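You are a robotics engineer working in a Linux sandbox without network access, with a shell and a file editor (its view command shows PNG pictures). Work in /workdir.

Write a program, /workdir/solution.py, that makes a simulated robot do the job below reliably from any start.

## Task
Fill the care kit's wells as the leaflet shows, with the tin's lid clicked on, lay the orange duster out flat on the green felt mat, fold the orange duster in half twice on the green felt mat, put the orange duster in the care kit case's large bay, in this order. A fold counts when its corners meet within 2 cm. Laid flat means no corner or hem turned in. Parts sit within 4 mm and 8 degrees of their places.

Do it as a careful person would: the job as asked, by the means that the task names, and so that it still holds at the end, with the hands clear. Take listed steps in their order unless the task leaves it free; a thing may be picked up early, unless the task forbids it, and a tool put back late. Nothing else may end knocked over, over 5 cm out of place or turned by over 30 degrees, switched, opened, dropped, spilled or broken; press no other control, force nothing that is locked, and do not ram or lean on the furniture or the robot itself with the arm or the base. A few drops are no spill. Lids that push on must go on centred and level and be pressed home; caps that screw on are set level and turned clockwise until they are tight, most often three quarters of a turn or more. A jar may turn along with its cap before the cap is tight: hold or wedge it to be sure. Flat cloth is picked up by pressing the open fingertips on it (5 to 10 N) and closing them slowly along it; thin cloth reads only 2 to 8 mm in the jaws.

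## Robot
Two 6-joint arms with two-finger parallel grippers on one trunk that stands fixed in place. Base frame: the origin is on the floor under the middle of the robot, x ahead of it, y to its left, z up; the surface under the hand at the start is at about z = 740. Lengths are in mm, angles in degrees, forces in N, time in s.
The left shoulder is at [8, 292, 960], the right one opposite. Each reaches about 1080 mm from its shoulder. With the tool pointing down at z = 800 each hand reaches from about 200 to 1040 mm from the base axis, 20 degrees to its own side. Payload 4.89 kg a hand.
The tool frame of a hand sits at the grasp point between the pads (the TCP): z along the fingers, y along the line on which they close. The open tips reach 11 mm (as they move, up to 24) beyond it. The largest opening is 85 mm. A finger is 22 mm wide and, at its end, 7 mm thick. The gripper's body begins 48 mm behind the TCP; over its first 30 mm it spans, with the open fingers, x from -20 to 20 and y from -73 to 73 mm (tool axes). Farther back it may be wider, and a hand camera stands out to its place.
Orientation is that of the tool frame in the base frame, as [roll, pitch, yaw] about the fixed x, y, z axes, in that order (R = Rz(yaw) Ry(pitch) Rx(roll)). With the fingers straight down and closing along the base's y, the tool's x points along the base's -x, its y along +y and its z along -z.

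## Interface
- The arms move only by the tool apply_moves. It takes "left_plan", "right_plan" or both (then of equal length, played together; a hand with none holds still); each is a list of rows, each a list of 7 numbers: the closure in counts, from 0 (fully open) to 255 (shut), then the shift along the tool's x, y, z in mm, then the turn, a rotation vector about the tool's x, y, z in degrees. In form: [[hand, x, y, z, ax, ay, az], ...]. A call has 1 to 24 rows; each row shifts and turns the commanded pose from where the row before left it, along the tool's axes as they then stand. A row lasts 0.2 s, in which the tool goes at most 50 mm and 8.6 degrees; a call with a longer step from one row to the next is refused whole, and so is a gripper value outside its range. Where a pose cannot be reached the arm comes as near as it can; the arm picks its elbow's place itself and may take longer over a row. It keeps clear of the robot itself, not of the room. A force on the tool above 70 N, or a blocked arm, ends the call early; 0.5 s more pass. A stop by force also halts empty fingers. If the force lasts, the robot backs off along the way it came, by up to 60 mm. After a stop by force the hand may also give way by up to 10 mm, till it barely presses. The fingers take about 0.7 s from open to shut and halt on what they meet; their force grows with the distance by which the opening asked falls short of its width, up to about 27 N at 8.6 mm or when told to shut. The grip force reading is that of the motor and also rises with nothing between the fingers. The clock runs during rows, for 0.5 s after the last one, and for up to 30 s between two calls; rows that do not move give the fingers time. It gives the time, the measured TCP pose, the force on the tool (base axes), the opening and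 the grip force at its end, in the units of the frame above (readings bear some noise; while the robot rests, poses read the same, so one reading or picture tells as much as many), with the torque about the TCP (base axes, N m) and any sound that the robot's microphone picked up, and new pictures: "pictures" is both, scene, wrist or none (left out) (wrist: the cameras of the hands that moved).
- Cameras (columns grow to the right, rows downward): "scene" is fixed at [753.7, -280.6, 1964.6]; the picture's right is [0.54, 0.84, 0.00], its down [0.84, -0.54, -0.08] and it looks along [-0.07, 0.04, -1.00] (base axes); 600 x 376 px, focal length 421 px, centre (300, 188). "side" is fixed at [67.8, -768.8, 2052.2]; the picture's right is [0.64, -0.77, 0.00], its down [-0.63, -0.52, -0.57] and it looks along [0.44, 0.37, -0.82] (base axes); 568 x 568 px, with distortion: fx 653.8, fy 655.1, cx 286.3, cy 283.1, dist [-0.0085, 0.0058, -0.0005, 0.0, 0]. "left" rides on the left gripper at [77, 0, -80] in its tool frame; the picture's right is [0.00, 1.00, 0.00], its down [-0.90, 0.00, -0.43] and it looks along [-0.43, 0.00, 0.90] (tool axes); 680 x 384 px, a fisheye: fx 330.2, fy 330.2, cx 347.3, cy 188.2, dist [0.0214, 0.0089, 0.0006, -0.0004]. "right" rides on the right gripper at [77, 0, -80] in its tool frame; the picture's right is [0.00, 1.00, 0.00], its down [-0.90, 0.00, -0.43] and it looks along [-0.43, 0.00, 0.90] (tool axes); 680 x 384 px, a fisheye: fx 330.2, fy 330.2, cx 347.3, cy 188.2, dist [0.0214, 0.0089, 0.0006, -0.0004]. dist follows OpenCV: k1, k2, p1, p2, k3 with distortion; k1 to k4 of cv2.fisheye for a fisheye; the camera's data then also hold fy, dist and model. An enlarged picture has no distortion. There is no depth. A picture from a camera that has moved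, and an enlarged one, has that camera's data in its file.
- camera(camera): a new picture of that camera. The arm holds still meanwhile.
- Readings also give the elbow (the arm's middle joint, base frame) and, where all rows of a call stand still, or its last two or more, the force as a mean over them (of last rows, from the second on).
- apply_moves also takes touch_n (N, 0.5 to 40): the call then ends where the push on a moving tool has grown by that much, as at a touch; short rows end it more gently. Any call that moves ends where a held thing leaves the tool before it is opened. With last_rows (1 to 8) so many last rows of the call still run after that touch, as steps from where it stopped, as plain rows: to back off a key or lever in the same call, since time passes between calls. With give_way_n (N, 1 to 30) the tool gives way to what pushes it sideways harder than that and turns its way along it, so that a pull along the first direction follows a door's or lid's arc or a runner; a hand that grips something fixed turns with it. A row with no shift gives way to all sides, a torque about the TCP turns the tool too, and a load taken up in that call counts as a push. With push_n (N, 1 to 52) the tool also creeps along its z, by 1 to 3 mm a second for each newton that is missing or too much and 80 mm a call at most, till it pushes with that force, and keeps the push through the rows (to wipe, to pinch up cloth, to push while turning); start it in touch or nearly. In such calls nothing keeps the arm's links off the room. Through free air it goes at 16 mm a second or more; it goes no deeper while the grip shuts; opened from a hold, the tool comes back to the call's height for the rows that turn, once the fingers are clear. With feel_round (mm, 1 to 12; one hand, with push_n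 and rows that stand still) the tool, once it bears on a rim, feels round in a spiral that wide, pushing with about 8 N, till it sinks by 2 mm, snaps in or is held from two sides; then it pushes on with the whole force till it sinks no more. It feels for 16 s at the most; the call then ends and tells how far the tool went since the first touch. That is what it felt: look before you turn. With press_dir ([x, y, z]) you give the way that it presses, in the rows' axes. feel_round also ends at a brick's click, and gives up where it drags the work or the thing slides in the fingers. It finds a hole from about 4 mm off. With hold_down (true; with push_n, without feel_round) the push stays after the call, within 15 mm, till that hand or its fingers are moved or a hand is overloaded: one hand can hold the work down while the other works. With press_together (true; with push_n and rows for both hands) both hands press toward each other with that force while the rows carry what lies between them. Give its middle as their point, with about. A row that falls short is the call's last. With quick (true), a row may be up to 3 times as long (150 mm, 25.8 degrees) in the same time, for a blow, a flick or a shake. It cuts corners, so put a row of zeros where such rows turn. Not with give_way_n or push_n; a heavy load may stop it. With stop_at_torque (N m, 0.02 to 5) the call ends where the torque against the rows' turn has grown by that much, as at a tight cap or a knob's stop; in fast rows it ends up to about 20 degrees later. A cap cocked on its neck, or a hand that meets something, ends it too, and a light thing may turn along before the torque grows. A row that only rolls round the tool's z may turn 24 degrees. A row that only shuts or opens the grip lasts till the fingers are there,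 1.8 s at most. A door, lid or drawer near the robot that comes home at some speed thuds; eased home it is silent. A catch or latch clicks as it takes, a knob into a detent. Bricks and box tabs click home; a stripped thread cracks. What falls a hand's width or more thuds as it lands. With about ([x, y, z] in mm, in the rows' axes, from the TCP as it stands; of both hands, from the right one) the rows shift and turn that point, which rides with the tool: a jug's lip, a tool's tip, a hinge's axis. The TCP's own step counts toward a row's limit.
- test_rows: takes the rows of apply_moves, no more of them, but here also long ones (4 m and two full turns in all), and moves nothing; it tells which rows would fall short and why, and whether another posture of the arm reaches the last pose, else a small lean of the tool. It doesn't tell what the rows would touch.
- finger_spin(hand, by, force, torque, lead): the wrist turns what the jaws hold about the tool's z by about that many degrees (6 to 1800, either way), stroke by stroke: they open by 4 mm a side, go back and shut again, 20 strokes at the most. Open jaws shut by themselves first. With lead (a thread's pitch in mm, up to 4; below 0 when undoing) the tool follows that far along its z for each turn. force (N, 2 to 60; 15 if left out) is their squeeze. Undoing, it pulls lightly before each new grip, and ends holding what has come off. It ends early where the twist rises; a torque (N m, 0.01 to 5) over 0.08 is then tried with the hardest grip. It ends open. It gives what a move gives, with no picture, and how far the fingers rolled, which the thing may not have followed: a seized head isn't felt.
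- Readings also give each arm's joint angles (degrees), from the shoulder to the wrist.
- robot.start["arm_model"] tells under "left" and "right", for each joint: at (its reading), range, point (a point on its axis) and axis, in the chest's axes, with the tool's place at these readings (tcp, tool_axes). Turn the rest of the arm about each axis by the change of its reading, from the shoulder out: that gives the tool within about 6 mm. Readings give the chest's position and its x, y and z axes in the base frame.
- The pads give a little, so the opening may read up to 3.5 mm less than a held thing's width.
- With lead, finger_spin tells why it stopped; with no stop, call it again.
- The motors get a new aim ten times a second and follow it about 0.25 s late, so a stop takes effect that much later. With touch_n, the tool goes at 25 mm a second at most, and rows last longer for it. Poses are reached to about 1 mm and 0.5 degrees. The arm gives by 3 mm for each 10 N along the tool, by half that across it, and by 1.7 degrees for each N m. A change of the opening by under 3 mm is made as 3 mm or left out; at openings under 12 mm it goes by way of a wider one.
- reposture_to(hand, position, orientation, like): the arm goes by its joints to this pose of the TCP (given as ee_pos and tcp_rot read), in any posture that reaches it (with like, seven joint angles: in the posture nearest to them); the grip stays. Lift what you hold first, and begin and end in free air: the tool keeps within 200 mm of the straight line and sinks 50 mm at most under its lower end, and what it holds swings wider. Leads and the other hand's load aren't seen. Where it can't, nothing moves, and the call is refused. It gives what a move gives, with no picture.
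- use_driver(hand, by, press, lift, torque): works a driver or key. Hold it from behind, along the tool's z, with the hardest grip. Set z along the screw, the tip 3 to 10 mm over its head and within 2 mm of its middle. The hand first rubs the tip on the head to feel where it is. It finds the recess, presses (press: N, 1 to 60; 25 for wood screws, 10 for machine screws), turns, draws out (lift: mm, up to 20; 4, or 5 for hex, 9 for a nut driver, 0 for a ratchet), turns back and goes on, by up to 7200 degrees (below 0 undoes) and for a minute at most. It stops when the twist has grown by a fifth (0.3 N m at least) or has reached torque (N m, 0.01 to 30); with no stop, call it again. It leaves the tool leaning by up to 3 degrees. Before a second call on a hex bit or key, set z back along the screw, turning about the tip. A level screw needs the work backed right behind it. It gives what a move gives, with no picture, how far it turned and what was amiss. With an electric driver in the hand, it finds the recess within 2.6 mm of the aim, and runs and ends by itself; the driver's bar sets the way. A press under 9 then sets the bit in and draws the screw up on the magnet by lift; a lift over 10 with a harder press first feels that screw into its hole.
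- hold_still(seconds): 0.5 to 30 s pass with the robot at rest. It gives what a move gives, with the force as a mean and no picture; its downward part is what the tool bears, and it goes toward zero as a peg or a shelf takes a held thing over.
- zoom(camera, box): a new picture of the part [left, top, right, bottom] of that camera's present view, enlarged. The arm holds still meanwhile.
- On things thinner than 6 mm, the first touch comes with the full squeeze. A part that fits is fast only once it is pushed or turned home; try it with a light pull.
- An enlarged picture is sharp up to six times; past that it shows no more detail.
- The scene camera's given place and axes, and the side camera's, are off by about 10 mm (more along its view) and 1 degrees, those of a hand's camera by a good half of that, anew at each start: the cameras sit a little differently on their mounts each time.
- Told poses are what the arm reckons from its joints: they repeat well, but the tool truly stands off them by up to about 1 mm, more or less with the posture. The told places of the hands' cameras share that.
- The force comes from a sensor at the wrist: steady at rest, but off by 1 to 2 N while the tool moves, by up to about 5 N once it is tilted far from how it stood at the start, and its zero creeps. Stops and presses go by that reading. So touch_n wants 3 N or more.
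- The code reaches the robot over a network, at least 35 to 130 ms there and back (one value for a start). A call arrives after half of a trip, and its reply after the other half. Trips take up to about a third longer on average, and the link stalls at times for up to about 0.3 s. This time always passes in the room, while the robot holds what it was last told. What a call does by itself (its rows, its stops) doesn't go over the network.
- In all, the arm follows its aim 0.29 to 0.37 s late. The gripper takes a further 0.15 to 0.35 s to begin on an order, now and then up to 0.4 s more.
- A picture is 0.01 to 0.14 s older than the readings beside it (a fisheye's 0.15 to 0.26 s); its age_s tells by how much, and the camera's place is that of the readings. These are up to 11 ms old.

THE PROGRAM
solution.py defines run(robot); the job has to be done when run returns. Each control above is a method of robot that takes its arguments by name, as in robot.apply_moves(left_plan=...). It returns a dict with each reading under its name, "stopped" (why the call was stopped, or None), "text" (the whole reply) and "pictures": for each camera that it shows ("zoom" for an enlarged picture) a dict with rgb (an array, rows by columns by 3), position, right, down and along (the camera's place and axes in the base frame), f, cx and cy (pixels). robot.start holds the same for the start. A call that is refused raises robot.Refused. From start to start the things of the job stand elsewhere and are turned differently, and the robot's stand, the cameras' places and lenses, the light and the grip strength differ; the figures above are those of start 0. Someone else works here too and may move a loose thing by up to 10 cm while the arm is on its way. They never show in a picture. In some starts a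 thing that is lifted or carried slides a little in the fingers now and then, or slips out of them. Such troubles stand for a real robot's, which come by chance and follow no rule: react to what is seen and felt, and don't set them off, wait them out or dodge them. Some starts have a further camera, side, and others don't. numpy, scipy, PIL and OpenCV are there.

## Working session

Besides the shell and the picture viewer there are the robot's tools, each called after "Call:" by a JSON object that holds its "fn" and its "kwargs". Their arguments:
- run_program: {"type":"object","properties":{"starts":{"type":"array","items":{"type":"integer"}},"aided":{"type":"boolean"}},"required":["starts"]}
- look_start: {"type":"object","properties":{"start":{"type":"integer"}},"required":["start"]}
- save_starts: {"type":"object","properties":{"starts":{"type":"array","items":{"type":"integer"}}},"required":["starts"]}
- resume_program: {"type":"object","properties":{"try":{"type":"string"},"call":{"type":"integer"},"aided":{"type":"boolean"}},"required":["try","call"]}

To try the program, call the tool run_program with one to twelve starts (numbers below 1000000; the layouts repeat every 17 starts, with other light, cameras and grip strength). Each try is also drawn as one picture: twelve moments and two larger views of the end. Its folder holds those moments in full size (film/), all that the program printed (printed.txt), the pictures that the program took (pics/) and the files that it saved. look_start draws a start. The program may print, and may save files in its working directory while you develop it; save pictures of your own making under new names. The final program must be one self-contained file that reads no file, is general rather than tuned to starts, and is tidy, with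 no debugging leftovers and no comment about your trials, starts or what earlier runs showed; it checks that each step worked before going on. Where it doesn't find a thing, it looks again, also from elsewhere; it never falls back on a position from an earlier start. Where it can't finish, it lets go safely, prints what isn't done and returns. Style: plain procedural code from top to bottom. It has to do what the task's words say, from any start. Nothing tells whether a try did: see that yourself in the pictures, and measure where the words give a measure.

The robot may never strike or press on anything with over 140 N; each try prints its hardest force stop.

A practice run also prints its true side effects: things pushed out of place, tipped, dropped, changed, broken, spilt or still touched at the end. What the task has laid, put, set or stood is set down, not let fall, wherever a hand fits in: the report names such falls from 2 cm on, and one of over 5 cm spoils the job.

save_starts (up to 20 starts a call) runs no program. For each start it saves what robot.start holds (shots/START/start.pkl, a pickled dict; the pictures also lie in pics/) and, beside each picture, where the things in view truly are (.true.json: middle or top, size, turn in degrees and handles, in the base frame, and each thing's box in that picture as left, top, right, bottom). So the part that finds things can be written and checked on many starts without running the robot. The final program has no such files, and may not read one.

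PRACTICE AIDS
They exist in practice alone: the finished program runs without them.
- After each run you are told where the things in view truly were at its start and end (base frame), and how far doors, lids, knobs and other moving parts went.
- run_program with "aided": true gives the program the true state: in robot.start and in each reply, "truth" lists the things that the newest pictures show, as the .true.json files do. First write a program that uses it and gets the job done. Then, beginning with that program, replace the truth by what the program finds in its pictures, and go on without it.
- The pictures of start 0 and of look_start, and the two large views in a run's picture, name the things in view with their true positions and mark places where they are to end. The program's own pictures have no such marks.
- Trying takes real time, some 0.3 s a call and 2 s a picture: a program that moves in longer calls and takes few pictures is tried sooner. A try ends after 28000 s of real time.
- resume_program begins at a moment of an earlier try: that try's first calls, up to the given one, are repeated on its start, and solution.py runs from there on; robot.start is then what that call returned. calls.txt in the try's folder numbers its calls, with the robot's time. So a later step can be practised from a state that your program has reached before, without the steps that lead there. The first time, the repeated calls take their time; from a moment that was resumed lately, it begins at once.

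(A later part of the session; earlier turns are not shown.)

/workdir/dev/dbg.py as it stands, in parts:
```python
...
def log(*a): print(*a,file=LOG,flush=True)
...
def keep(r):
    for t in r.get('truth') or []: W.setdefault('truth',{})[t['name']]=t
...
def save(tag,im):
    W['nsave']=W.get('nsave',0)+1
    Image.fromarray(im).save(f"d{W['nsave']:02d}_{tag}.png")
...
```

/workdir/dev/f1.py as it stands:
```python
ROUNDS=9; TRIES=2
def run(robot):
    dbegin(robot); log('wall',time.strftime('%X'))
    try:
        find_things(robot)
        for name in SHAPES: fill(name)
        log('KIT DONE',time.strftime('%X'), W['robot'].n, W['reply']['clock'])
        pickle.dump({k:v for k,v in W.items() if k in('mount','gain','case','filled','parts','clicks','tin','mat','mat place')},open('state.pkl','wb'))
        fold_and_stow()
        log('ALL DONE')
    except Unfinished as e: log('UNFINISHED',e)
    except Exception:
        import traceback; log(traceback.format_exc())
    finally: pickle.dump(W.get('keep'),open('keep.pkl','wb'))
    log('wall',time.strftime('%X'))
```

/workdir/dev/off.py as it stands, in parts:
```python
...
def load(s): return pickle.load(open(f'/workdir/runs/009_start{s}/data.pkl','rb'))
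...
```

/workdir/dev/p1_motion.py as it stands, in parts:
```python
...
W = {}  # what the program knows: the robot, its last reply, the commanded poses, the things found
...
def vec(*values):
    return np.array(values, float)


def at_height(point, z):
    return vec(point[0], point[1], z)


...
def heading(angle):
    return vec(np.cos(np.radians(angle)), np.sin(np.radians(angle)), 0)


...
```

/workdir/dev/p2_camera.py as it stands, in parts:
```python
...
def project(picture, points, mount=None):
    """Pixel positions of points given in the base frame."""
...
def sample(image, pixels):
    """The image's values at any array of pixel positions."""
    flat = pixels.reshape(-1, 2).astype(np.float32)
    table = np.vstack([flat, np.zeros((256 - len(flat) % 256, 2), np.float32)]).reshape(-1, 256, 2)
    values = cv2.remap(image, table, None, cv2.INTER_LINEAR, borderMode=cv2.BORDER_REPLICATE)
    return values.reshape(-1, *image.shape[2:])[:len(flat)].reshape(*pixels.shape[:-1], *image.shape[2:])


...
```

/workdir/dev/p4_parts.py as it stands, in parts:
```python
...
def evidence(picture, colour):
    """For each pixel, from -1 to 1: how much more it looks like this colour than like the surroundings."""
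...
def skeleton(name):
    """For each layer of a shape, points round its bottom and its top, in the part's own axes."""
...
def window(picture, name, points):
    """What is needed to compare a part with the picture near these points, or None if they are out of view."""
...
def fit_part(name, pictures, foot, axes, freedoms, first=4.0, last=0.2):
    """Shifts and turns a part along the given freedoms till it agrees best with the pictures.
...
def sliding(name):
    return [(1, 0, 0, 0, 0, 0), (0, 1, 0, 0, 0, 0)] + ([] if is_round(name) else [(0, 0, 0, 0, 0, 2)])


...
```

View /workdir/pics/a.png

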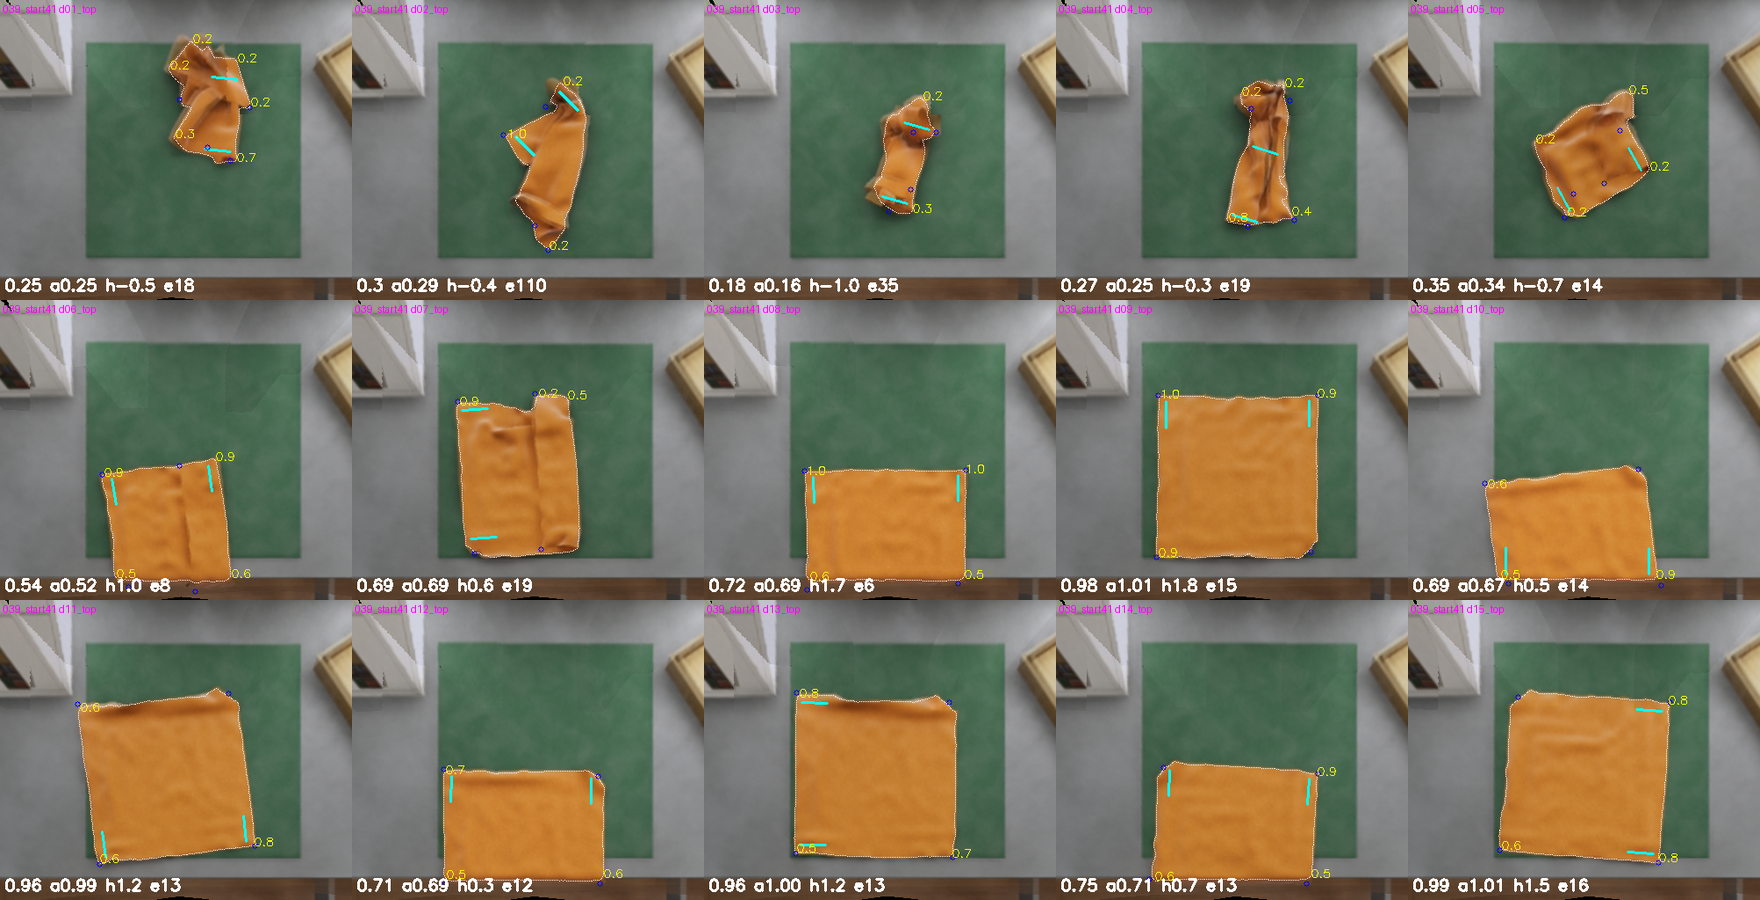

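```bash
cd /workdir; python3 - <<'EOF'
import glob,re,numpy as np,collections
good=collections.defaultdict(list);bad=collections.defaultdict(list)
for f in sorted(glob.glob('runs/0[1-3]*/log.txt')):
    if f<'runs/016': continue
    for l in open(f):
        m=re.search(r'\] inspect (\w+) (\S+) \[([^\]]*)\].*true \[([^\]]*)\] (\S+) (\S+)',l)
        if m:
            p=np.array(m[3].split(),float);t=np.array(m[4].split(','),float)
            (good if np.linalg.norm((p-t)[:2])<6 and float(m[6])<12 else bad)[m[1]].append(float(m[2]))
for k in good: print(k,len(good[k]),sorted(good[k])[:9],'| bad',sorted(bad[k])[::-1][:9])
EOF
sed -n 1,215p dev/p4_parts.py
```

```text
dye 21 [0.19, 0.2, 0.25, 0.25, 0.26, 0.26, 0.26, 0.27, 0.27] | bad [-0.53, -0.61]
slicker 20 [0.43, 0.45, 0.49, 0.5, 0.51, 0.51, 0.52, 0.57, 0.59] | bad [0.42, 0.4, 0.39, 0.39, 0.37]
lid 23 [0.01, 0.01, 0.02, 0.02, 0.02, 0.03, 0.18, 0.26, 0.28] | bad []
eraser 20 [0.81, 0.83, 0.84, 0.84, 0.84, 0.85, 0.85, 0.85, 0.86] | bad []
brush 24 [0.35, 0.4, 0.41, 0.41, 0.45, 0.52, 0.53, 0.54, 0.54] | bad []
oil 19 [0.3, 0.32, 0.33, 0.42, 0.43, 0.43, 0.43, 0.44, 0.45] | bad []
dauber 14 [0.36, 0.43, 0.43, 0.45, 0.47, 0.47, 0.48, 0.48, 0.48] | bad [-1.0]
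tin 18 [0.23, 0.37, 0.37, 0.39, 0.4, 0.41, 0.41, 0.41, 0.44] | bad []


# ---------------------------------------------------------------- seeing the parts

# Redness, yellowness and lightness of each colour, and how much each of them varies.
PALETTE = {
    "table": (0, 0, 0, 0.012, 0.012, 0.35), "mat": (-0.11, 0.08, -0.3, 0.015, 0.012, 0.2),
    "duster": (0.21, 0.15, -0.1, 0.045, 0.03, 0.45), "floor": (0.14, 0.09, -0.4, 0.03, 0.02, 0.4),
    "pine": (0.08, 0.13, 0.35, 0.03, 0.03, 0.25),
    "steel": (0.01, 0.015, -0.3, 0.02, 0.02, 0.5), "wax": (0.05, 0.17, 0.3, 0.03, 0.045, 0.17),
    "shade": (-0.08, 0.06, -1.0, 0.05, 0.035, 0.35), "green": (-0.13, 0.09, -0.3, 0.03, 0.022, 0.25),
    "print": (-0.05, 0.04, 0.15, 0.03, 0.02, 0.25), "bristles": (0.02, 0.015, -1.65, 0.03, 0.02, 0.4),
    "rosewood": (0.235, 0.07, -0.25, 0.05, 0.018, 0.35), "ebony": (0.08, 0.025, -0.95, 0.02, 0.012, 0.3, 0.035, 0, -0.3, 0.013, 0.012, 0.25),
    "band": (0.08, 0.08, 0.05, 0.022, 0.028, 0.28), "shadow": (0, 0, -0.7, 0.013, 0.013, 0.3),
    "blue": (-0.11, -0.15, -0.2, 0.03, 0.035, 0.45), "wool": (0.025, 0.04, -0.35, 0.02, 0.02, 0.35),
    "beech": (0.1, 0.11, -0.05, 0.03, 0.022, 0.35), "red": (0.35, 0.02, -0.8, 0.11, 0.02, 0.3),
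    "label": (0.025, 0.04, -0.1, 0.02, 0.02, 0.35), "black": (0.01, -0.01, -0.75, 0.015, 0.015, 0.5),
    "amber": (0.13, 0.24, -0.15, 0.035, 0.05, 0.35), "white": (0.005, -0.005, 0.55, 0.015, 0.02, 0.18),
}
SURROUNDINGS = ("table", "shadow", "mat", "duster", "floor")

# Each shape is a stack of layers: colour, bottom, top, half length at the bottom and at the top, and
# for those that are not round also half width and place along the length.
SHAPES = {
    "tin": [("steel", 0, 23, 26, 26), ("steel", 23, 30, 24.5, 24.5), ("wax", 30, 30, 23.3, 23.3)],
    "lid": [("shade", 0, 9, 26.2, 26.2), ("green", 9, 9, 26, 26), ("print", 9, 9, 21.2, 21.2),
            ("green", 9, 9, 19.6, 19.6), ("print", 9, 9, 14, 14)],
    "brush": [("bristles", 0, 15.5, 40, 40, 15.5, 0), ("rosewood", 16, 30, 40, 39.5, 15.3, 0)],
    "slicker": [("ebony", 1, 27, 42, 42, 11, 0)] + [("band", 27, 28, 1.7, 1.7, 11.2, 14 * k) for k in range(-2, 3)],
    "eraser": [("blue", 0, 33.5, 19, 19, 9, 0)],
    "dauber": [("wool", 0, 12, 14.3, 14.3), ("beech", 12, 20, 13.3, 13), ("beech", 20, 26, 13, 9),
               ("beech", 26, 50, 8.5, 9.5)],
    "dye": [("red", 0, 16, 13.5, 13.5), ("label", 16, 38, 13.7, 13.7), ("red", 38, 46, 13.5, 13.5),
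            ("red", 46, 54, 13.5, 8), ("black", 55, 68, 10.3, 10.2)],
    "oil": [("amber", 0, 19, 16, 16), ("label", 19, 43, 16.2, 16.2), ("amber", 43, 53, 16, 16),
            ("amber", 53, 61, 16, 8.5), ("white", 62.5, 76, 10.5, 10.4)],
}
HALLMARKS = {"tin": {"wax": 30}, "lid": {"print": 9, "green": 9}, "brush": {"rosewood": 26},
             "slicker": {"ebony": 24, "band": 27}, "eraser": {"blue": 26}, "dauber": {"beech": 30},
             "dye": {"red": 46}, "oil": {"amber": 52}}


def likeness(picture, colour):
    """The probability density of each pixel's tint under a colour of the palette."""
    known = picture.setdefault("likeness", {})
    if not known:
        rgb = colours(picture)
        total = rgb.sum(-1) + 0.15
        known["tints"] = np.dstack([(rgb[..., 0] - rgb[..., 1]) / total, (rgb[..., 1] - rgb[..., 2]) / total,
                                    np.log(total / 1.65)])
    if colour not in known:
        known[colour] = np.mean([(1 + np.square((known["tints"] - mean) / spread).sum(-1) / 8) ** -5.5 / spread.prod()
                                 for mean, spread in np.float32(PALETTE[colour]).reshape(-1, 2, 3)], 0)
    return known[colour]


def evidence(picture, colour):
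    """For each pixel, from -1 to 1: how much more it looks like this colour than like the surroundings."""
    known = picture.setdefault("evidence", {})
    if colour not in known:
        rival = 40 + sum(likeness(picture, name) / (3 if name in SURROUNDINGS else 25) for name in PALETTE if name != colour)
        known[colour] = np.clip(np.log(likeness(picture, colour) / rival) / 3, -1, 1) * (fingers(picture) == 0)
    return known[colour]


def skeleton(name):
    """For each layer of a shape, points round its bottom and its top, in the part's own axes."""
    turn = np.radians(np.arange(7.5, 360, 15))
    ring = np.column_stack([np.cos(turn), np.sin(turn)])
    layers = []
    for _, bottom, top, low, high, *box in SHAPES[name]:
        cuts = [np.sign(ring) * (half - 1.5, box[0] - 1.5) + 1.5 * ring + (box[1], 0) if box else half * ring
                for half in (low, high)]
        layers.append(np.column_stack([np.vstack(cuts), np.repeat((bottom, top), len(ring))]))
    return np.array(layers)


def is_round(name):
    return len(SHAPES[name][0]) == 5


def window(picture, name, points):
    """What is needed to compare a part with the picture near these points, or None if they are out of view."""
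    pixels = project(picture, points.reshape(-1, 3))
    if in_view(picture, pixels).mean() < 0.3:
        return None
    size = np.ptp(pixels, axis=0).max()
    scale = float(np.clip(200 / size, 1.5, 4))
    corner = pixels.min(0) - 0.35 * size
    columns, rows = np.int32((np.ptp(pixels, axis=0) + 0.7 * size) * scale)
    zoom = np.array([[scale, 0, -scale * corner[0]], [0, scale, -scale * corner[1]]])
    maps = [evidence(picture, layer[0]) for layer in SHAPES[name]]
    maps.append(np.maximum(0, np.max([evidence(picture, colour) for colour in HALLMARKS[name]], 0)))
    maps = np.array([cv2.warpAffine(image, zoom, (columns, rows)).ravel() for image in maps])
    return dict(picture=picture, corner=corner, scale=scale, shape=(rows, columns), maps=maps)


def agreement(view, points):
    """Paints a part's layers, far ones first, and sums the evidence that each finds for its colour."""
    canvas = np.zeros(view["shape"], np.uint8)
    pixels = np.int32((project(view["picture"], points) - view["corner"]) * view["scale"] * 16)
    cv2.polylines(canvas, [cv2.convexHull(pixels.reshape(-1, 2))], True, len(points) + 1, len(canvas) // 10, shift=4)
    rise = unit(points[0, -1] - points[0, points.shape[1] // 2 - 1])
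    for layer in range(len(points))[::1 if (view["picture"]["position"] - points[-1].mean(0)) @ rise > 0 else -1]:
        cv2.fillConvexPoly(canvas, cv2.convexHull(pixels[layer]), layer + 1, shift=4)
    covered = np.flatnonzero(canvas)
    layers = canvas.ravel()[covered] - 1
    areas = np.bincount(layers, minlength=len(points) + 1) + 1
    means = np.bincount(layers, view["maps"][layers, covered], len(points) + 1) / areas
    return np.average(means[:-1], weights=np.sqrt(areas[:-1])) - means[-1]


def fit_part(name, pictures, foot, axes, freedoms, first=4.0, last=0.2):
    """Shifts and turns a part along the given freedoms till it agrees best with the pictures.

    A freedom is a shift in mm and a rotation vector in degrees. Returns the score, the foot and the axes."""
    bones = skeleton(name)
    views = [view for view in (window(p, name, foot + bones @ axes.T) for p in pictures) if view]
    if not views:
        return -1.0, foot, axes

    def score(place, turn):
        return np.mean([agreement(view, place + bones @ turn.T) for view in views])

    best, step = score(foot, axes), first
    while step >= last:
        before = best
        for freedom, way in itertools.product(np.array(freedoms, float), (step, -step)):
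            turn = spin(freedom[3:], way) @ axes
            place = foot + way * freedom[:3] + (axes - turn)[:, 2] * SHAPES[name][-1][2] / 2
            value = score(place, turn)
            if value > best:
                best, foot, axes = value, place, turn
        if best == before:
            step /= 2
    return best, foot, axes


def sliding(name):
    return [(1, 0, 0, 0, 0, 0), (0, 1, 0, 0, 0, 0)] + ([] if is_round(name) else [(0, 0, 0, 0, 0, 2)])


def on_mat(point, margin=0.0):
    return np.abs(point - W["mat"])[..., :2].max(-1) < MAT_HALF + margin


def on_table(point, margin=0.0):
    """Whether a place lies on the open part of the table: past its near edge and short of the leaflet."""
    ahead, left = np.moveaxis(point - W["mat"], -1, 0)[:2]
    return (ahead > margin - 222) & (left < 600 - margin) & ((ahead < 88 - margin) | (left < 205 - margin))


def in_case(point, margin=0.0):
    local = (point - W["case"][:3]) @ spin(UP, W["case"][3])
    return (np.abs(local[..., 0]) < CASE[2] + margin) & (np.abs(local[..., 1]) < CASE[3] + margin)


def grounded(point):
    """The point under this one on the table, the mat or the inside of the case."""
    if in_case(point, -6):
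        return at_height(point, W["case"][2] + (FLOOR if (point - W["case"][:3]) @ heading(W["case"][3] + 90) > -9 else FOAM))
    return at_height(point, MAT_TOP if on_mat(point) else TABLE)


def likely_places(name, pictures, centre, half, height=None):
    """The places in a stretch of the table where a part's colours show most; the case is left out unless a height is given."""
    votes = 1.0
    for colour, usual in HALLMARKS[name].items():
        cells = grid(at_height(centre, TABLE + (height or usual)), half, 3.0)
        view = top_view(pictures, cells, lambda picture: np.maximum(evidence(picture, colour), 0))[0]
        votes = votes * cv2.GaussianBlur(view, (0, 0), SHAPES[name][0][3] / 8 + 1)
    votes = votes * on_table(cells) * (height is not None or ~in_case(cells, 5))
    peaks = np.argwhere((votes == ndimage.maximum_filter(votes, 11)) & (votes > 0.15 * votes.max()))
    return [cells[peak] for peak in sorted(map(tuple, peaks), key=lambda peak: -votes[peak])[:5]]


def search_part(name, pictures, centre, half):
    """The best match for an upright part in a stretch of the table: score, foot and axes."""
    matches = [(-1.0, centre, np.eye(3))]
    for place in likely_places(name, pictures, centre, half):
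        tries = [fit_part(name, pictures, grounded(place), spin(UP, yaw), sliding(name), 7, 3)
                 for yaw in ([0] if is_round(name) else range(0, 180, 30))]
        _, foot, axes = max(tries, key=lambda match: match[0])
        along = [(*axes[:, 0], 0, 0, 0)]
        score, foot, axes = fit_part(name, pictures, grounded(foot), axes, along + sliding(name), 14, 0.8)
        if on_table(foot, -4) and not in_case(foot):
            matches.append((score, foot, axes))
    return max(matches, key=lambda match: match[0])


def search_fallen(name, pictures, centre, half):
    """The best match for a part that may lie any way up and on anything: score, foot and axes."""
    height = SHAPES[name][-1][2]
    postures = [spin(UP, yaw) for yaw in ([0] if is_round(name) else range(0, 180, 30))]
    postures += [spin(UP, yaw) @ spin((1, 0, 0), 90) for yaw in range(0, 360, 30) if height > 10]
    postures += [spin(UP, yaw) @ spin((0, 1, 0), 90) for yaw in range(0, 180, 30) if name == "eraser"]
    level, free = np.eye(6)[[0, 1, 5]] * (1, 1, 1, 2, 2, 2), np.eye(6) * (1, 1, 1, 3, 3, 3)
    matches = [(-1.0, centre, np.eye(3))]
    for place, axes in itertools.product(likely_places(name, pictures, centre, half, 25)[:3], postures):
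        foot = at_height(place - axes[:, 2] * height / 2, grounded(place)[2] - (skeleton(name) @ axes.T)[..., 2].min())
        matches.append(fit_part(name, pictures, foot, axes, level, 8, 2))
    matches = [fit_part(name, pictures, foot, axes, level, 2) for _, foot, axes in sorted(matches, key=lambda match: -match[0])[:4]]
    leaning = [fit_part(name, pictures, foot, axes, free, 4, 0.4) for _, foot, axes in matches if len(pictures) > 1]
    matches += [(score - 0.1, foot, axes) for score, foot, axes in leaning]
    return max(matches, key=lambda match: match[0] + 0.05 * match[2][2, 2])


def behind(picture, parts):
    """The picture with these parts (name, foot and axes of each) blanked out like the fingers."""
    mask = fingers(picture).copy()
    for name, foot, axes in parts:
        hull = cv2.convexHull(project(picture, foot + skeleton(name).reshape(-1, 3) @ axes.T).astype(np.int32))
        cv2.fillConvexPoly(mask, hull, 255)
        cv2.polylines(mask, [hull], True, 255, 15)
    return dict(picture, fingers=mask, evidence={})
```

```bash
cd /workdir; python3 - <<'EOF'
import glob,re,numpy as np,collections
good=collections.defaultdict(list);bad=collections.defaultdict(list)
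for f in sorted(glob.glob('runs/0[1-3]*/log.txt')):
    if f<'runs/014': continue
    for l in open(f):
        m=re.search(r'\] survey (\w+) (\S+) \[([^\]]*)\].*true \[([^\]]*)\] (\S+) (\S+)',l)
        if m:
            p=np.array(m[3].split(),float);t=np.array(m[4].split(','),float)
            (good if np.linalg.norm((p-t)[:2])<10 else bad)[m[1]].append(float(m[2]))
for k in good: print(k,len(good[k]),sorted(good[k])[:9],'| bad',sorted(bad[k])[::-1][:9])
EOF
grep 'lid' runs/039_start49/log.txt | head -12 | cut -c1-200; ls runs/039_start49 | head -30;  ls runs/039_start49/pics | wc -l
```

```text
tin 58 [0.06, 0.07, 0.14, 0.15, 0.16, 0.16, 0.17, 0.18, 0.21] | bad [0.0, 0.0, 0.0, 0.0, 0.0, 0.0, -0.23, -0.32, -0.39]
lid 72 [-0.45, -0.45, -0.45, 0.03, 0.06, 0.06, 0.06, 0.06, 0.07] | bad [0.0, 0.0, 0.0, -0.32]
brush 78 [0.25, 0.31, 0.31, 0.36, 0.37, 0.37, 0.37, 0.38, 0.38] | bad []
slicker 71 [-0.0, -0.0, 0.12, 0.12, 0.13, 0.13, 0.13, 0.13, 0.13] | bad [0.0, -0.4, -0.41, -0.41, -0.41, -0.44, -0.45, -0.45, -0.45]
eraser 93 [-0.84, -0.84, 0.5, 0.51, 0.58, 0.58, 0.59, 0.59, 0.6] | bad [-0.88]
dauber 83 [-0.11, 0.11, 0.17, 0.18, 0.25, 0.25, 0.27, 0.28, 0.28] | bad [0.02, 0.0, -0.03, -0.07, -0.08, -0.11, -0.11, -0.11, -0.14]
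dye 92 [0.04, 0.11, 0.12, 0.13, 0.13, 0.13, 0.14, 0.14, 0.14] | bad [0.0, 0.0, -0.58, -0.96, -1.0, -1.0, -1.0, -1.0, -1.0]
oil 117 [0.12, 0.12, 0.13, 0.14, 0.14, 0.15, 0.16, 0.16, 0.17] | bad []
[147/57 #40] survey lid 0.12 [514.9 338.5 740. ] |  | gap 85.3 85.3 | true [516.0, 339.0, 744.0] 100.0 0
[272/110 #64] inspect lid 0.02 [515.7 339.9 740. ] |  | gap 85.3 85.3 | true [516.0, 339.0, 744.0] 100.0 0
[287/118 #68] fallen lid 0.18 [515.4 338.  740. ] [0. 0. 1.] |  | gap 85.3 85.3 | true [516.0, 339.0, 744.0] 100.0 0
[311/129 #74] fallen lid 0.23 [514.9 338.8 740. ] [0. 0. 1.] |  | gap 85.3 85.3 | true [516.0, 339.0, 744.0] 100.0 0
[328/140 #78] inspect lid 0.01 [516.3 339.7 740. ] |  | gap 85.3 85.3 | true [516.0, 339.0, 744.0] 100.0 0
[342/148 #82] fallen lid 0.16 [515.2 338.  740. ] [0. 0. 1.] |  | gap 85.3 85.3 | true [516.0, 339.0, 744.0] 100.0 0
[370/159 #88] fallen lid 0.22 [514.9 338.8 740. ] [0. 0. 1.] |  | gap 85.3 85.3 | true [516.0, 339.0, 744.0] 100.0 0
[764/171 #92] inspect lid 0.01 [515.7 339.9 740. ] |  | gap 85.3 85.3 | true [516.0, 339.0, 744.0] 100.0 0
[777/181 #96] fallen lid 0.17 [514.9 338.3 740. ] [0. 0. 1.] |  | gap 85.3 85.3 | true [516.0, 339.0, 744.0] 100.0 0
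[1229/224 #102] fallen lid 0.23 [514.9 338.8 740. ] [0. 0. 1.] |  | gap 85.3 85.3 | true [516.0, 339.0, 744.0] 100.0 0
[1243/236 #106] inspect lid 0.02 [515.8 339.5 740. ] |  | gap 85.3 85.3 | true [516.0, 339.0, 744.0] 100.0 0
[1256/244 #110] fallen lid 0.19 [514.9 338.5 740. ] [0. 0. 1.] |  | gap 85.3 85.3 | true [516.0, 339.0, 744.0] 100.0 0
calls.txt
d01_fallen_lid.png
d02_fallen_lid.png
d03_fallen_lid.png
d04_fallen_lid.png
d05_fallen_lid.png
d06_fallen_lid.png
d07_fallen_lid.png
d08_fallen_lid.png
d09_fallen_lid.png
d10_fallen_lid.png
d11_fallen_lid.png
d12_fallen_lid.png
film
film.png
keep.pkl
log.txt
pics
printed.txt
solution.py
110
```

```bash
cd /workdir; cat > /tmp/l.py <<'EOF'
import pickle,glob
for f in sorted(glob.glob('/workdir/dev/p[1-4]*.py')): exec(open(f).read())
k=pickle.load(open('/workdir/runs/039_start49/keep.pkl','rb'))
tag,n,p,w,filled,ps=k[1]; W.update(w); W['filled']=filled
print(W['gain'])
foot=vec(516,339,740)
v=window(p,'lid',foot+skeleton('lid'))
print(fit_part('lid',[p],foot,np.eye(3),sliding('lid'),1,0.2)[:2])
t=p['likeness']['tints']
for r,z in ((23.5,749),(20.4,749),(17,749),(8,749)):
    pts=np.array([at_height(foot,z)+r*heading(a) for a in range(0,360,5)])
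    px=project(p,pts); s=sample(t,px); print(r,np.percentile(s,[20,50,80],axis=0).round(3).tolist(),[sample(evidence(p,c).astype(np.float32),px).mean().round(2) for c in('green','print','shade')])
c=project(p,foot).astype(int)
from PIL import Image
Image.fromarray(p['rgb'][max(c[1]-90,0):c[1]+90,c[0]-120:c[0]+120]).resize((720,540),Image.LANCZOS).save('/workdir/pics/a.png')
EOF
python3 /tmp/l.py
```

```text
{'left': array([0.0033557 , 0.00347222, 0.00367647]), 'right': array([0.00361011, 0.00373134, 0.00396825])}
(np.float64(0.15983277946154292), array([514.75, 339.  , 740.  ]))
23.5 [[-0.175, 0.114, -0.512], [-0.169, 0.122, -0.48], [-0.153, 0.131, -0.444]] [np.float32(0.71), np.float32(-1.0), np.float32(-0.34)]
20.4 [[-0.153, 0.079, -0.384], [-0.126, 0.097, -0.23], [-0.103, 0.116, -0.094]] [np.float32(0.38), np.float32(-0.77), np.float32(-0.74)]
17 [[-0.196, 0.132, -0.494], [-0.19, 0.135, -0.481], [-0.183, 0.139, -0.461]] [np.float32(0.31), np.float32(-0.99), np.float32(-0.48)]
8 [[-0.106, 0.022, -0.215], [-0.066, 0.047, 0.045], [-0.034, 0.079, 0.256]] [np.float32(-0.44), np.float32(0.23), np.float32(-0.88)]
```

View /workdir/pics/a.png

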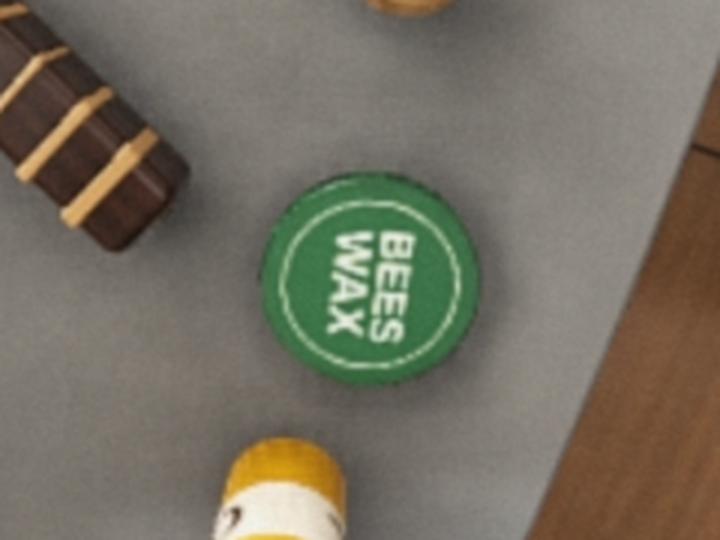

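```bash
cd /workdir/dev; ls; wc -l p[0-9]*.py dbg.py f1.py; cat p1_motion.py p2_camera.py
```

```text
__pycache__
basic.py
brief
build.sh
cal11.pkl
cal12.pkl
cal13.pkl
cal14.pkl
cal17.pkl
cal2.pkl
cal24.pkl
cal3.pkl
cal4.pkl
cal5.pkl
cal8.pkl
cal9.pkl
dbg.py
f1.py
last
lg
mock.py
mont.py
off.py
old
p1_motion.py
p2_camera.py
p3_mat.py
p4_parts.py
p5_kit.py
p6_cloth.py
p7_flat.py
p8_fold.py
p9_main.py
redo.py
rows.py
var
x1.py
x10.py
x11.py
x2.py
x3.py
x4.py
x5.py
x6.py
x7.py
x8.py
x9.py
xc.py
y1.py
y2.py
y3.py
y4.py
y5.py
y6.py
y7.py
y8.py
y9.py
z1.py
z2.py
z3.py
z4.py
z5.py
z6.py
z7.py
z8.py
z9.py
  214 p1_motion.py
  119 p2_camera.py
  155 p3_mat.py
  215 p4_parts.py
  500 p5_kit.py
  140 p6_cloth.py
  277 p7_flat.py
  151 p8_fold.py
   14 p9_main.py
   89 dbg.py
   15 f1.py
 1889 total
import itertools

import cv2
import numpy as np
from scipy import ndimage
from scipy.optimize import least_squares
from scipy.spatial import cKDTree
from scipy.spatial.transform import Rotation

HANDS = ("left", "right")
UP = np.array([0.0, 0.0, 1.0])
ARM_LENGTH, WRIST_ASIDE, WRIST_AHEAD, TOOL_LENGTH = 817.0, 134.0, 100.0, 242.0
W = {}  # what the program knows: the robot, its last reply, the commanded poses, the things found


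class Unfinished(Exception):
    """A step that can't be done."""


# ---------------------------------------------------------------- geometry

def vec(*values):
    return np.array(values, float)


def at_height(point, z):
    return vec(point[0], point[1], z)


def unit(v):
    return v / max(np.linalg.norm(v), 1e-9)


def heading(angle):
    return vec(np.cos(np.radians(angle)), np.sin(np.radians(angle)), 0)


def bearing(v):
    return float(np.degrees(np.arctan2(v[1], v[0])))


def wrap(angle, period=360.0):
    return (angle + period / 2) % period - period / 2


def spin(axis, angle):
    return Rotation.from_rotvec(np.radians(angle) * np.asarray(axis, float)).as_matrix()


def down(yaw, pitch=0.0):
    """Tool axes: fingers down, closing across the heading yaw, tips swung toward it by pitch."""
    return spin(UP, yaw) @ np.diag([-1.0, 1.0, -1.0]) @ spin((0, 1, 0), -pitch)


def angle_between(a, b):
    return float(np.degrees(Rotation.from_matrix(a.T @ b).magnitude()))


# ---------------------------------------------------------------- arms

def other(hand):
    return HANDS[hand == "left"]


def pose(hand):
    reply = W["reply"]
    rot = Rotation.from_euler("xyz", reply[hand + "_tcp_rot"], degrees=True)
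    return np.array(reply[hand + "_ee_pos"], float), rot.as_matrix()


def gap(hand):
    return W["reply"][hand + "_finger_gap"]


def force(hand):
    return np.array(W["reply"][hand + "_ft_force"], float)


def joints(hand):
    return np.array(W["reply"][hand + "_joint angles"], float)


def counts(opening):
    return float(np.interp(opening, [0, 4, 18.5, 32.4, 45.2, 58.4, 72.4, 85], [255, 241, 200, 160, 120, 80, 40, 0]))


def tip_length(opening):
    """How far the fingertips reach beyond the TCP at this opening."""
    return float(np.interp(opening, [18, 32, 45, 58, 72, 85], [24, 23.1, 21.5, 19, 15.2, 10.6]))


def azimuth(hand, wrist):
    """Heading of the arm's plane when its wrist is at this place."""
    out = wrist - W["base"][hand]
    aside = np.degrees(np.arcsin(min(1.0, WRIST_ASIDE / np.hypot(out[0], out[1]))))
    return bearing(out) + (aside if hand == "left" else -aside)


def slack(hand, point, axes):
    """By how many mm the arm could stretch farther than this pose needs."""
    wrist = point - TOOL_LENGTH * axes[:, 2]
    ahead = heading(azimuth(hand, wrist))
    out = wrist - WRIST_AHEAD * unit(np.cross(axes[:, 2], np.cross(UP, ahead))) - W["base"][hand]
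    return ARM_LENGTH - np.hypot(out @ ahead, out[2])


def leant(hand, point, axes, spare=14):
    """These tool axes, leant outward as far as the arm needs to get to this point."""
    across = np.cross(heading(azimuth(hand, point)), UP)
    for lean in np.arange(0, 61, 1.0):
        if slack(hand, point, spin(across, lean) @ axes) > spare:
            break
    return spin(across, lean) @ axes


def reaching(hand, point, yaw, pitch=0.0):
    return leant(hand, point, down(yaw, pitch))


def lean_of(axes):
    return float(np.degrees(np.arccos(np.clip(-axes[2, 2], -1, 1))))


def yaw_and_lean(hand, point, axes):
    """Splits tool axes into a yaw within the wrist's range and a lean (rotation vector)."""
    lean = unit(np.cross(-UP, axes[:, 2])) * lean_of(axes)
    level = Rotation.from_rotvec(-lean, degrees=True).as_matrix() @ axes
    middle = azimuth(hand, point - TOOL_LENGTH * axes[:, 2])
    return middle + wrap(bearing(-level[:, 0]) - middle), lean


def yaw_of(hand):
    return yaw_and_lean(hand, *W["aim"][hand])[0]


def begin(robot):
    W.update(robot=robot, reply=robot.start, mount={}, gain={}, case=np.zeros(4), filled=[], parts={}, clicks=0, tin=0.0, duster=np.zeros((0, 3)))
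    W["in the way"], W["duster moves"] = np.zeros((0, 3)), 0
    chest = np.array(robot.start["chest position"], float)
    W["base"] = {hand: chest + robot.start["arm_model"][hand]["point"][0] for hand in HANDS}
    W["aim"] = {hand: pose(hand) for hand in HANDS}
    W["grip"] = {hand: 0.0 if gap(hand) > 30 else 255.0 for hand in HANDS}


def play(paths, within=6.0, **options):
    """Sends each hand through its list of poses, one row apiece. Returns why it stopped, or None.

    A hand that ends farther than within from its pose has fallen short."""
    while next(iter(paths.values())):
        plans = {}
        for hand, path in paths.items():
            rows = []
            for point, axes in path[:24]:
                was_point, was_axes = W["aim"][hand]
                turn = Rotation.from_matrix(was_axes.T @ axes).as_rotvec(degrees=True)
                rows.append([W["grip"][hand], *(was_axes.T @ (point - was_point)).tolist(), *turn.tolist()])
                W["aim"][hand] = (point, axes)
            plans[hand + "_plan"] = rows
        W["reply"] = W["robot"].apply_moves(**plans, **options)
        stopped, done = W["reply"]["stopped"], 24
        W["clicks"] += any("heard" in line and ("snap" in line or "click" in line) for line in W["reply"]["text"].splitlines())
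        for hand, path in paths.items():
            (point, axes), (aim_point, aim_axes) = pose(hand), W["aim"][hand]
            miss, tilt = np.linalg.norm(point - aim_point), angle_between(axes, aim_axes)
            if stopped or "push_n" in options or "give_way_n" in options:
                W["aim"][hand] = (point, axes)
            elif miss > 6 or tilt > 3:
                note("SHORT", hand, point - W["mat"], point - aim_point, tilt, W["reply"]["text"][:0])
                W["aim"][hand], done = (point, axes), 23 if len(path) > 24 else 24
                stopped = "fell short" if miss > within or tilt > min(within / 2, 8) else None
        if stopped:
            return stopped
        paths = {hand: path[done:] for hand, path in paths.items()}
    return None


def glide(ways, step=48.0, turn=8.3, rest=0, **options):
    """Moves the hands together through their waypoints, in rows of at most step mm and turn degrees."""
    paths = {hand: [] for hand in ways}
    last = {hand: W["aim"][hand] for hand in ways}
    for leg in range(len(next(iter(ways.values())))):
        legs, rows = {}, 1
        for hand in ways:
            (p0, r0), (p1, r1) = last[hand], ways[hand][leg]
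            (yaw0, lean0), (yaw1, lean1) = yaw_and_lean(hand, p0, r0), yaw_and_lean(hand, p1, r1)
            legs[hand] = (p0, p1 - p0, yaw0, yaw1 - yaw0, lean0, lean1 - lean0)
            swing = np.linalg.norm(lean1 - lean0)
            tilted = np.sin(np.radians(max(np.linalg.norm(lean0), np.linalg.norm(lean1))))
            swing = np.hypot(swing, abs(yaw1 - yaw0) + swing * tilted)
            rows = max(rows, int(np.ceil(max(np.linalg.norm(p1 - p0) / step, swing / turn))))
            last[hand] = (p1, r1)
        for hand, (point, travel, yaw, roll, lean, swing) in legs.items():
            for share in np.arange(1, rows + 1) / rows:
                leaning = Rotation.from_rotvec(lean + share * swing, degrees=True).as_matrix()
                paths[hand].append((point + share * travel, leaning @ down(yaw + share * roll)))
    return play({hand: paths[hand] + [last[hand]] * rest for hand in ways}, **options)


def move(hand, point, axes=None, **options):
    return glide({hand: [(np.array(point, float), W["aim"][hand][1] if axes is None else axes)]}, **options)


def shift(hand, by, **options):
    return move(hand, W["aim"][hand][0] + by, **options)


def go(hand, point, yaw=None, pitch=0.0, **options):
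    return move(hand, point, reaching(hand, point, yaw_of(hand) if yaw is None else yaw, pitch), **options)


def set_jaws(hand, opening, rows=1):
    W["grip"][hand] = counts(opening)
    play({hand: [W["aim"][hand]] * rows})
    return gap(hand)


# ---------------------------------------------------------------- cameras

CAMERA_PLACE = vec(77, 0, -80)
CAMERA_AXES = np.array([[0, -0.903, -0.43], [1, 0, 0], [0, -0.43, 0.903]])


def take(camera, box=None):
    """A new picture, or an enlarged part of the camera's view."""
    if box is None:
        picture = W["robot"].camera(camera=camera)["pictures"][camera]
    else:
        picture = W["robot"].zoom(camera=camera, box=[int(round(side)) for side in box])["pictures"]["zoom"]
    return dict(picture, camera=camera, gap=gap(camera) if camera in HANDS else None)


def frame(picture, mount=None):
    """The camera's place and axes (as columns), corrected by what is known of its mount."""
    if mount is None:
        mount = W["mount"].get(picture["camera"], np.zeros(6))
    axes = np.column_stack([picture["right"], picture["down"], picture["along"]])
    return picture["position"] + axes @ mount[:3], axes @ Rotation.from_rotvec(mount[3:], degrees=True).as_matrix()


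def lens(picture, radius):
    """Distorted radius for a ray's angle off the axis (fisheye) or its tangent (other lenses)."""
    k = picture.get("dist")
    if k is None:
        return radius
    r2 = radius * radius
    if picture["model"] == "fisheye":
        return radius * (1 + r2 * (k[0] + r2 * (k[1] + r2 * (k[2] + r2 * k[3]))))
    return radius * (1 + r2 * (k[0] + r2 * (k[1] + r2 * k[4])))


def project(picture, points, mount=None):
    """Pixel positions of points given in the base frame."""
    place, axes = frame(picture, mount)
    local = (np.asarray(points, float) - place) @ axes
    across = np.maximum(np.hypot(local[..., 0], local[..., 1]), 1e-9)
    if picture.get("model") == "fisheye":
        radius = np.arctan2(across, local[..., 2])
    else:
        radius = np.minimum(across / np.maximum(local[..., 2], 1e-3), 3.0)
    scale = lens(picture, radius) / across
    return np.stack([picture["cx"] + picture["f"] * scale * local[..., 0],
                     picture["cy"] + picture.get("fy", picture["f"]) * scale * local[..., 1]], -1)


def rays(picture, pixels):
    """The camera's place and the unit directions in which it sees these pixels."""
    place, axes = frame(picture)
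    pixels = np.asarray(pixels, float)
    x = (pixels[..., 0] - picture["cx"]) / picture["f"]
    y = (pixels[..., 1] - picture["cy"]) / picture.get("fy", picture["f"])
    seen = np.maximum(np.hypot(x, y), 1e-9)
    radius = seen.copy()
    for _ in range(6):
        radius = radius * seen / lens(picture, radius)
    angle = radius if picture.get("model") == "fisheye" else np.arctan(radius)
    local = np.stack([np.sin(angle) * x / seen, np.sin(angle) * y / seen, np.cos(angle)], -1)
    return place, local @ axes.T


def on_level(picture, pixels, z):
    place, directions = rays(picture, pixels)
    return place + directions * ((z - place[2]) / np.minimum(directions[..., 2:], -1e-3))


def grid(centre, half, cell):
    """Level points around the centre; rows run along x and columns along y."""
    half = np.broadcast_to(half, 2)
    x, y = (np.arange(-h, h + cell / 2, cell) for h in half)
    return np.stack(np.broadcast_arrays(centre[0] + x[:, None], centre[1] + y[None, :], centre[2]), -1)


def sample(image, pixels):
    """The image's values at any array of pixel positions."""
    flat = pixels.reshape(-1, 2).astype(np.float32)
    table = np.vstack([flat, np.zeros((256 - len(flat) % 256, 2), np.float32)]).reshape(-1, 256, 2)
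    values = cv2.remap(image, table, None, cv2.INTER_LINEAR, borderMode=cv2.BORDER_REPLICATE)
    return values.reshape(-1, *image.shape[2:])[:len(flat)].reshape(*pixels.shape[:-1], *image.shape[2:])


def in_view(picture, pixels):
    """Which pixels lie in the picture and clear of the hand's own fingers."""
    rows, columns = picture["rgb"].shape[:2]
    u, v = pixels[..., 0], pixels[..., 1]
    inside = (u > 2) & (u < columns - 3) & (v > 2) & (v < rows - 3)
    return inside & (sample(fingers(picture), pixels) == 0)


def fingers(picture):
    if "fingers" not in picture:
        plain = picture.get("model") != "fisheye"
        picture["fingers"] = np.zeros(picture["rgb"].shape[:2], np.uint8) if plain else finger_mask(picture)
    return picture["fingers"]


def finger_mask(picture):
    """The part of a hand's picture that its fingers and the lens's rim may cover."""
    rows, columns = picture["rgb"].shape[:2]
    mask = np.zeros((rows, columns), np.uint8)
    place, axes = frame(picture, np.zeros(6))
    tool = axes @ CAMERA_AXES.T
    tcp = place - tool @ CAMERA_PLACE
    inner, tip = picture["gap"] / 2, tip_length(picture["gap"])
    for side in (-1, 1):
        for (y0, y1), (z0, z1), x in (((inner, inner + 8), (tip, tip - 40), 11),
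                                      ((inner + 6, inner + 14), (tip - 18, tip - 45), 11),
                                      ((inner + 4, max(inner + 32, 55)), (tip - 44, -70), 19)):
            block = [(a, side * b, c) for a in (-x, x) for b in (y0, y1) for c in (z0, z1)]
            outline = cv2.convexHull(project(picture, tcp + np.array(block) @ tool.T).astype(np.int32))
            cv2.fillConvexPoly(mask, outline, 255)
    mask[rows - 8:] = 255
    v, u = np.mgrid[:rows, :columns]
    mask[np.hypot(u - picture["cx"], v - picture["cy"]) > 1.08 * picture["f"]] = 255
    return cv2.dilate(mask, np.ones((7, 7) if picture["camera"] in W["mount"] else (41, 41), np.uint8))
```

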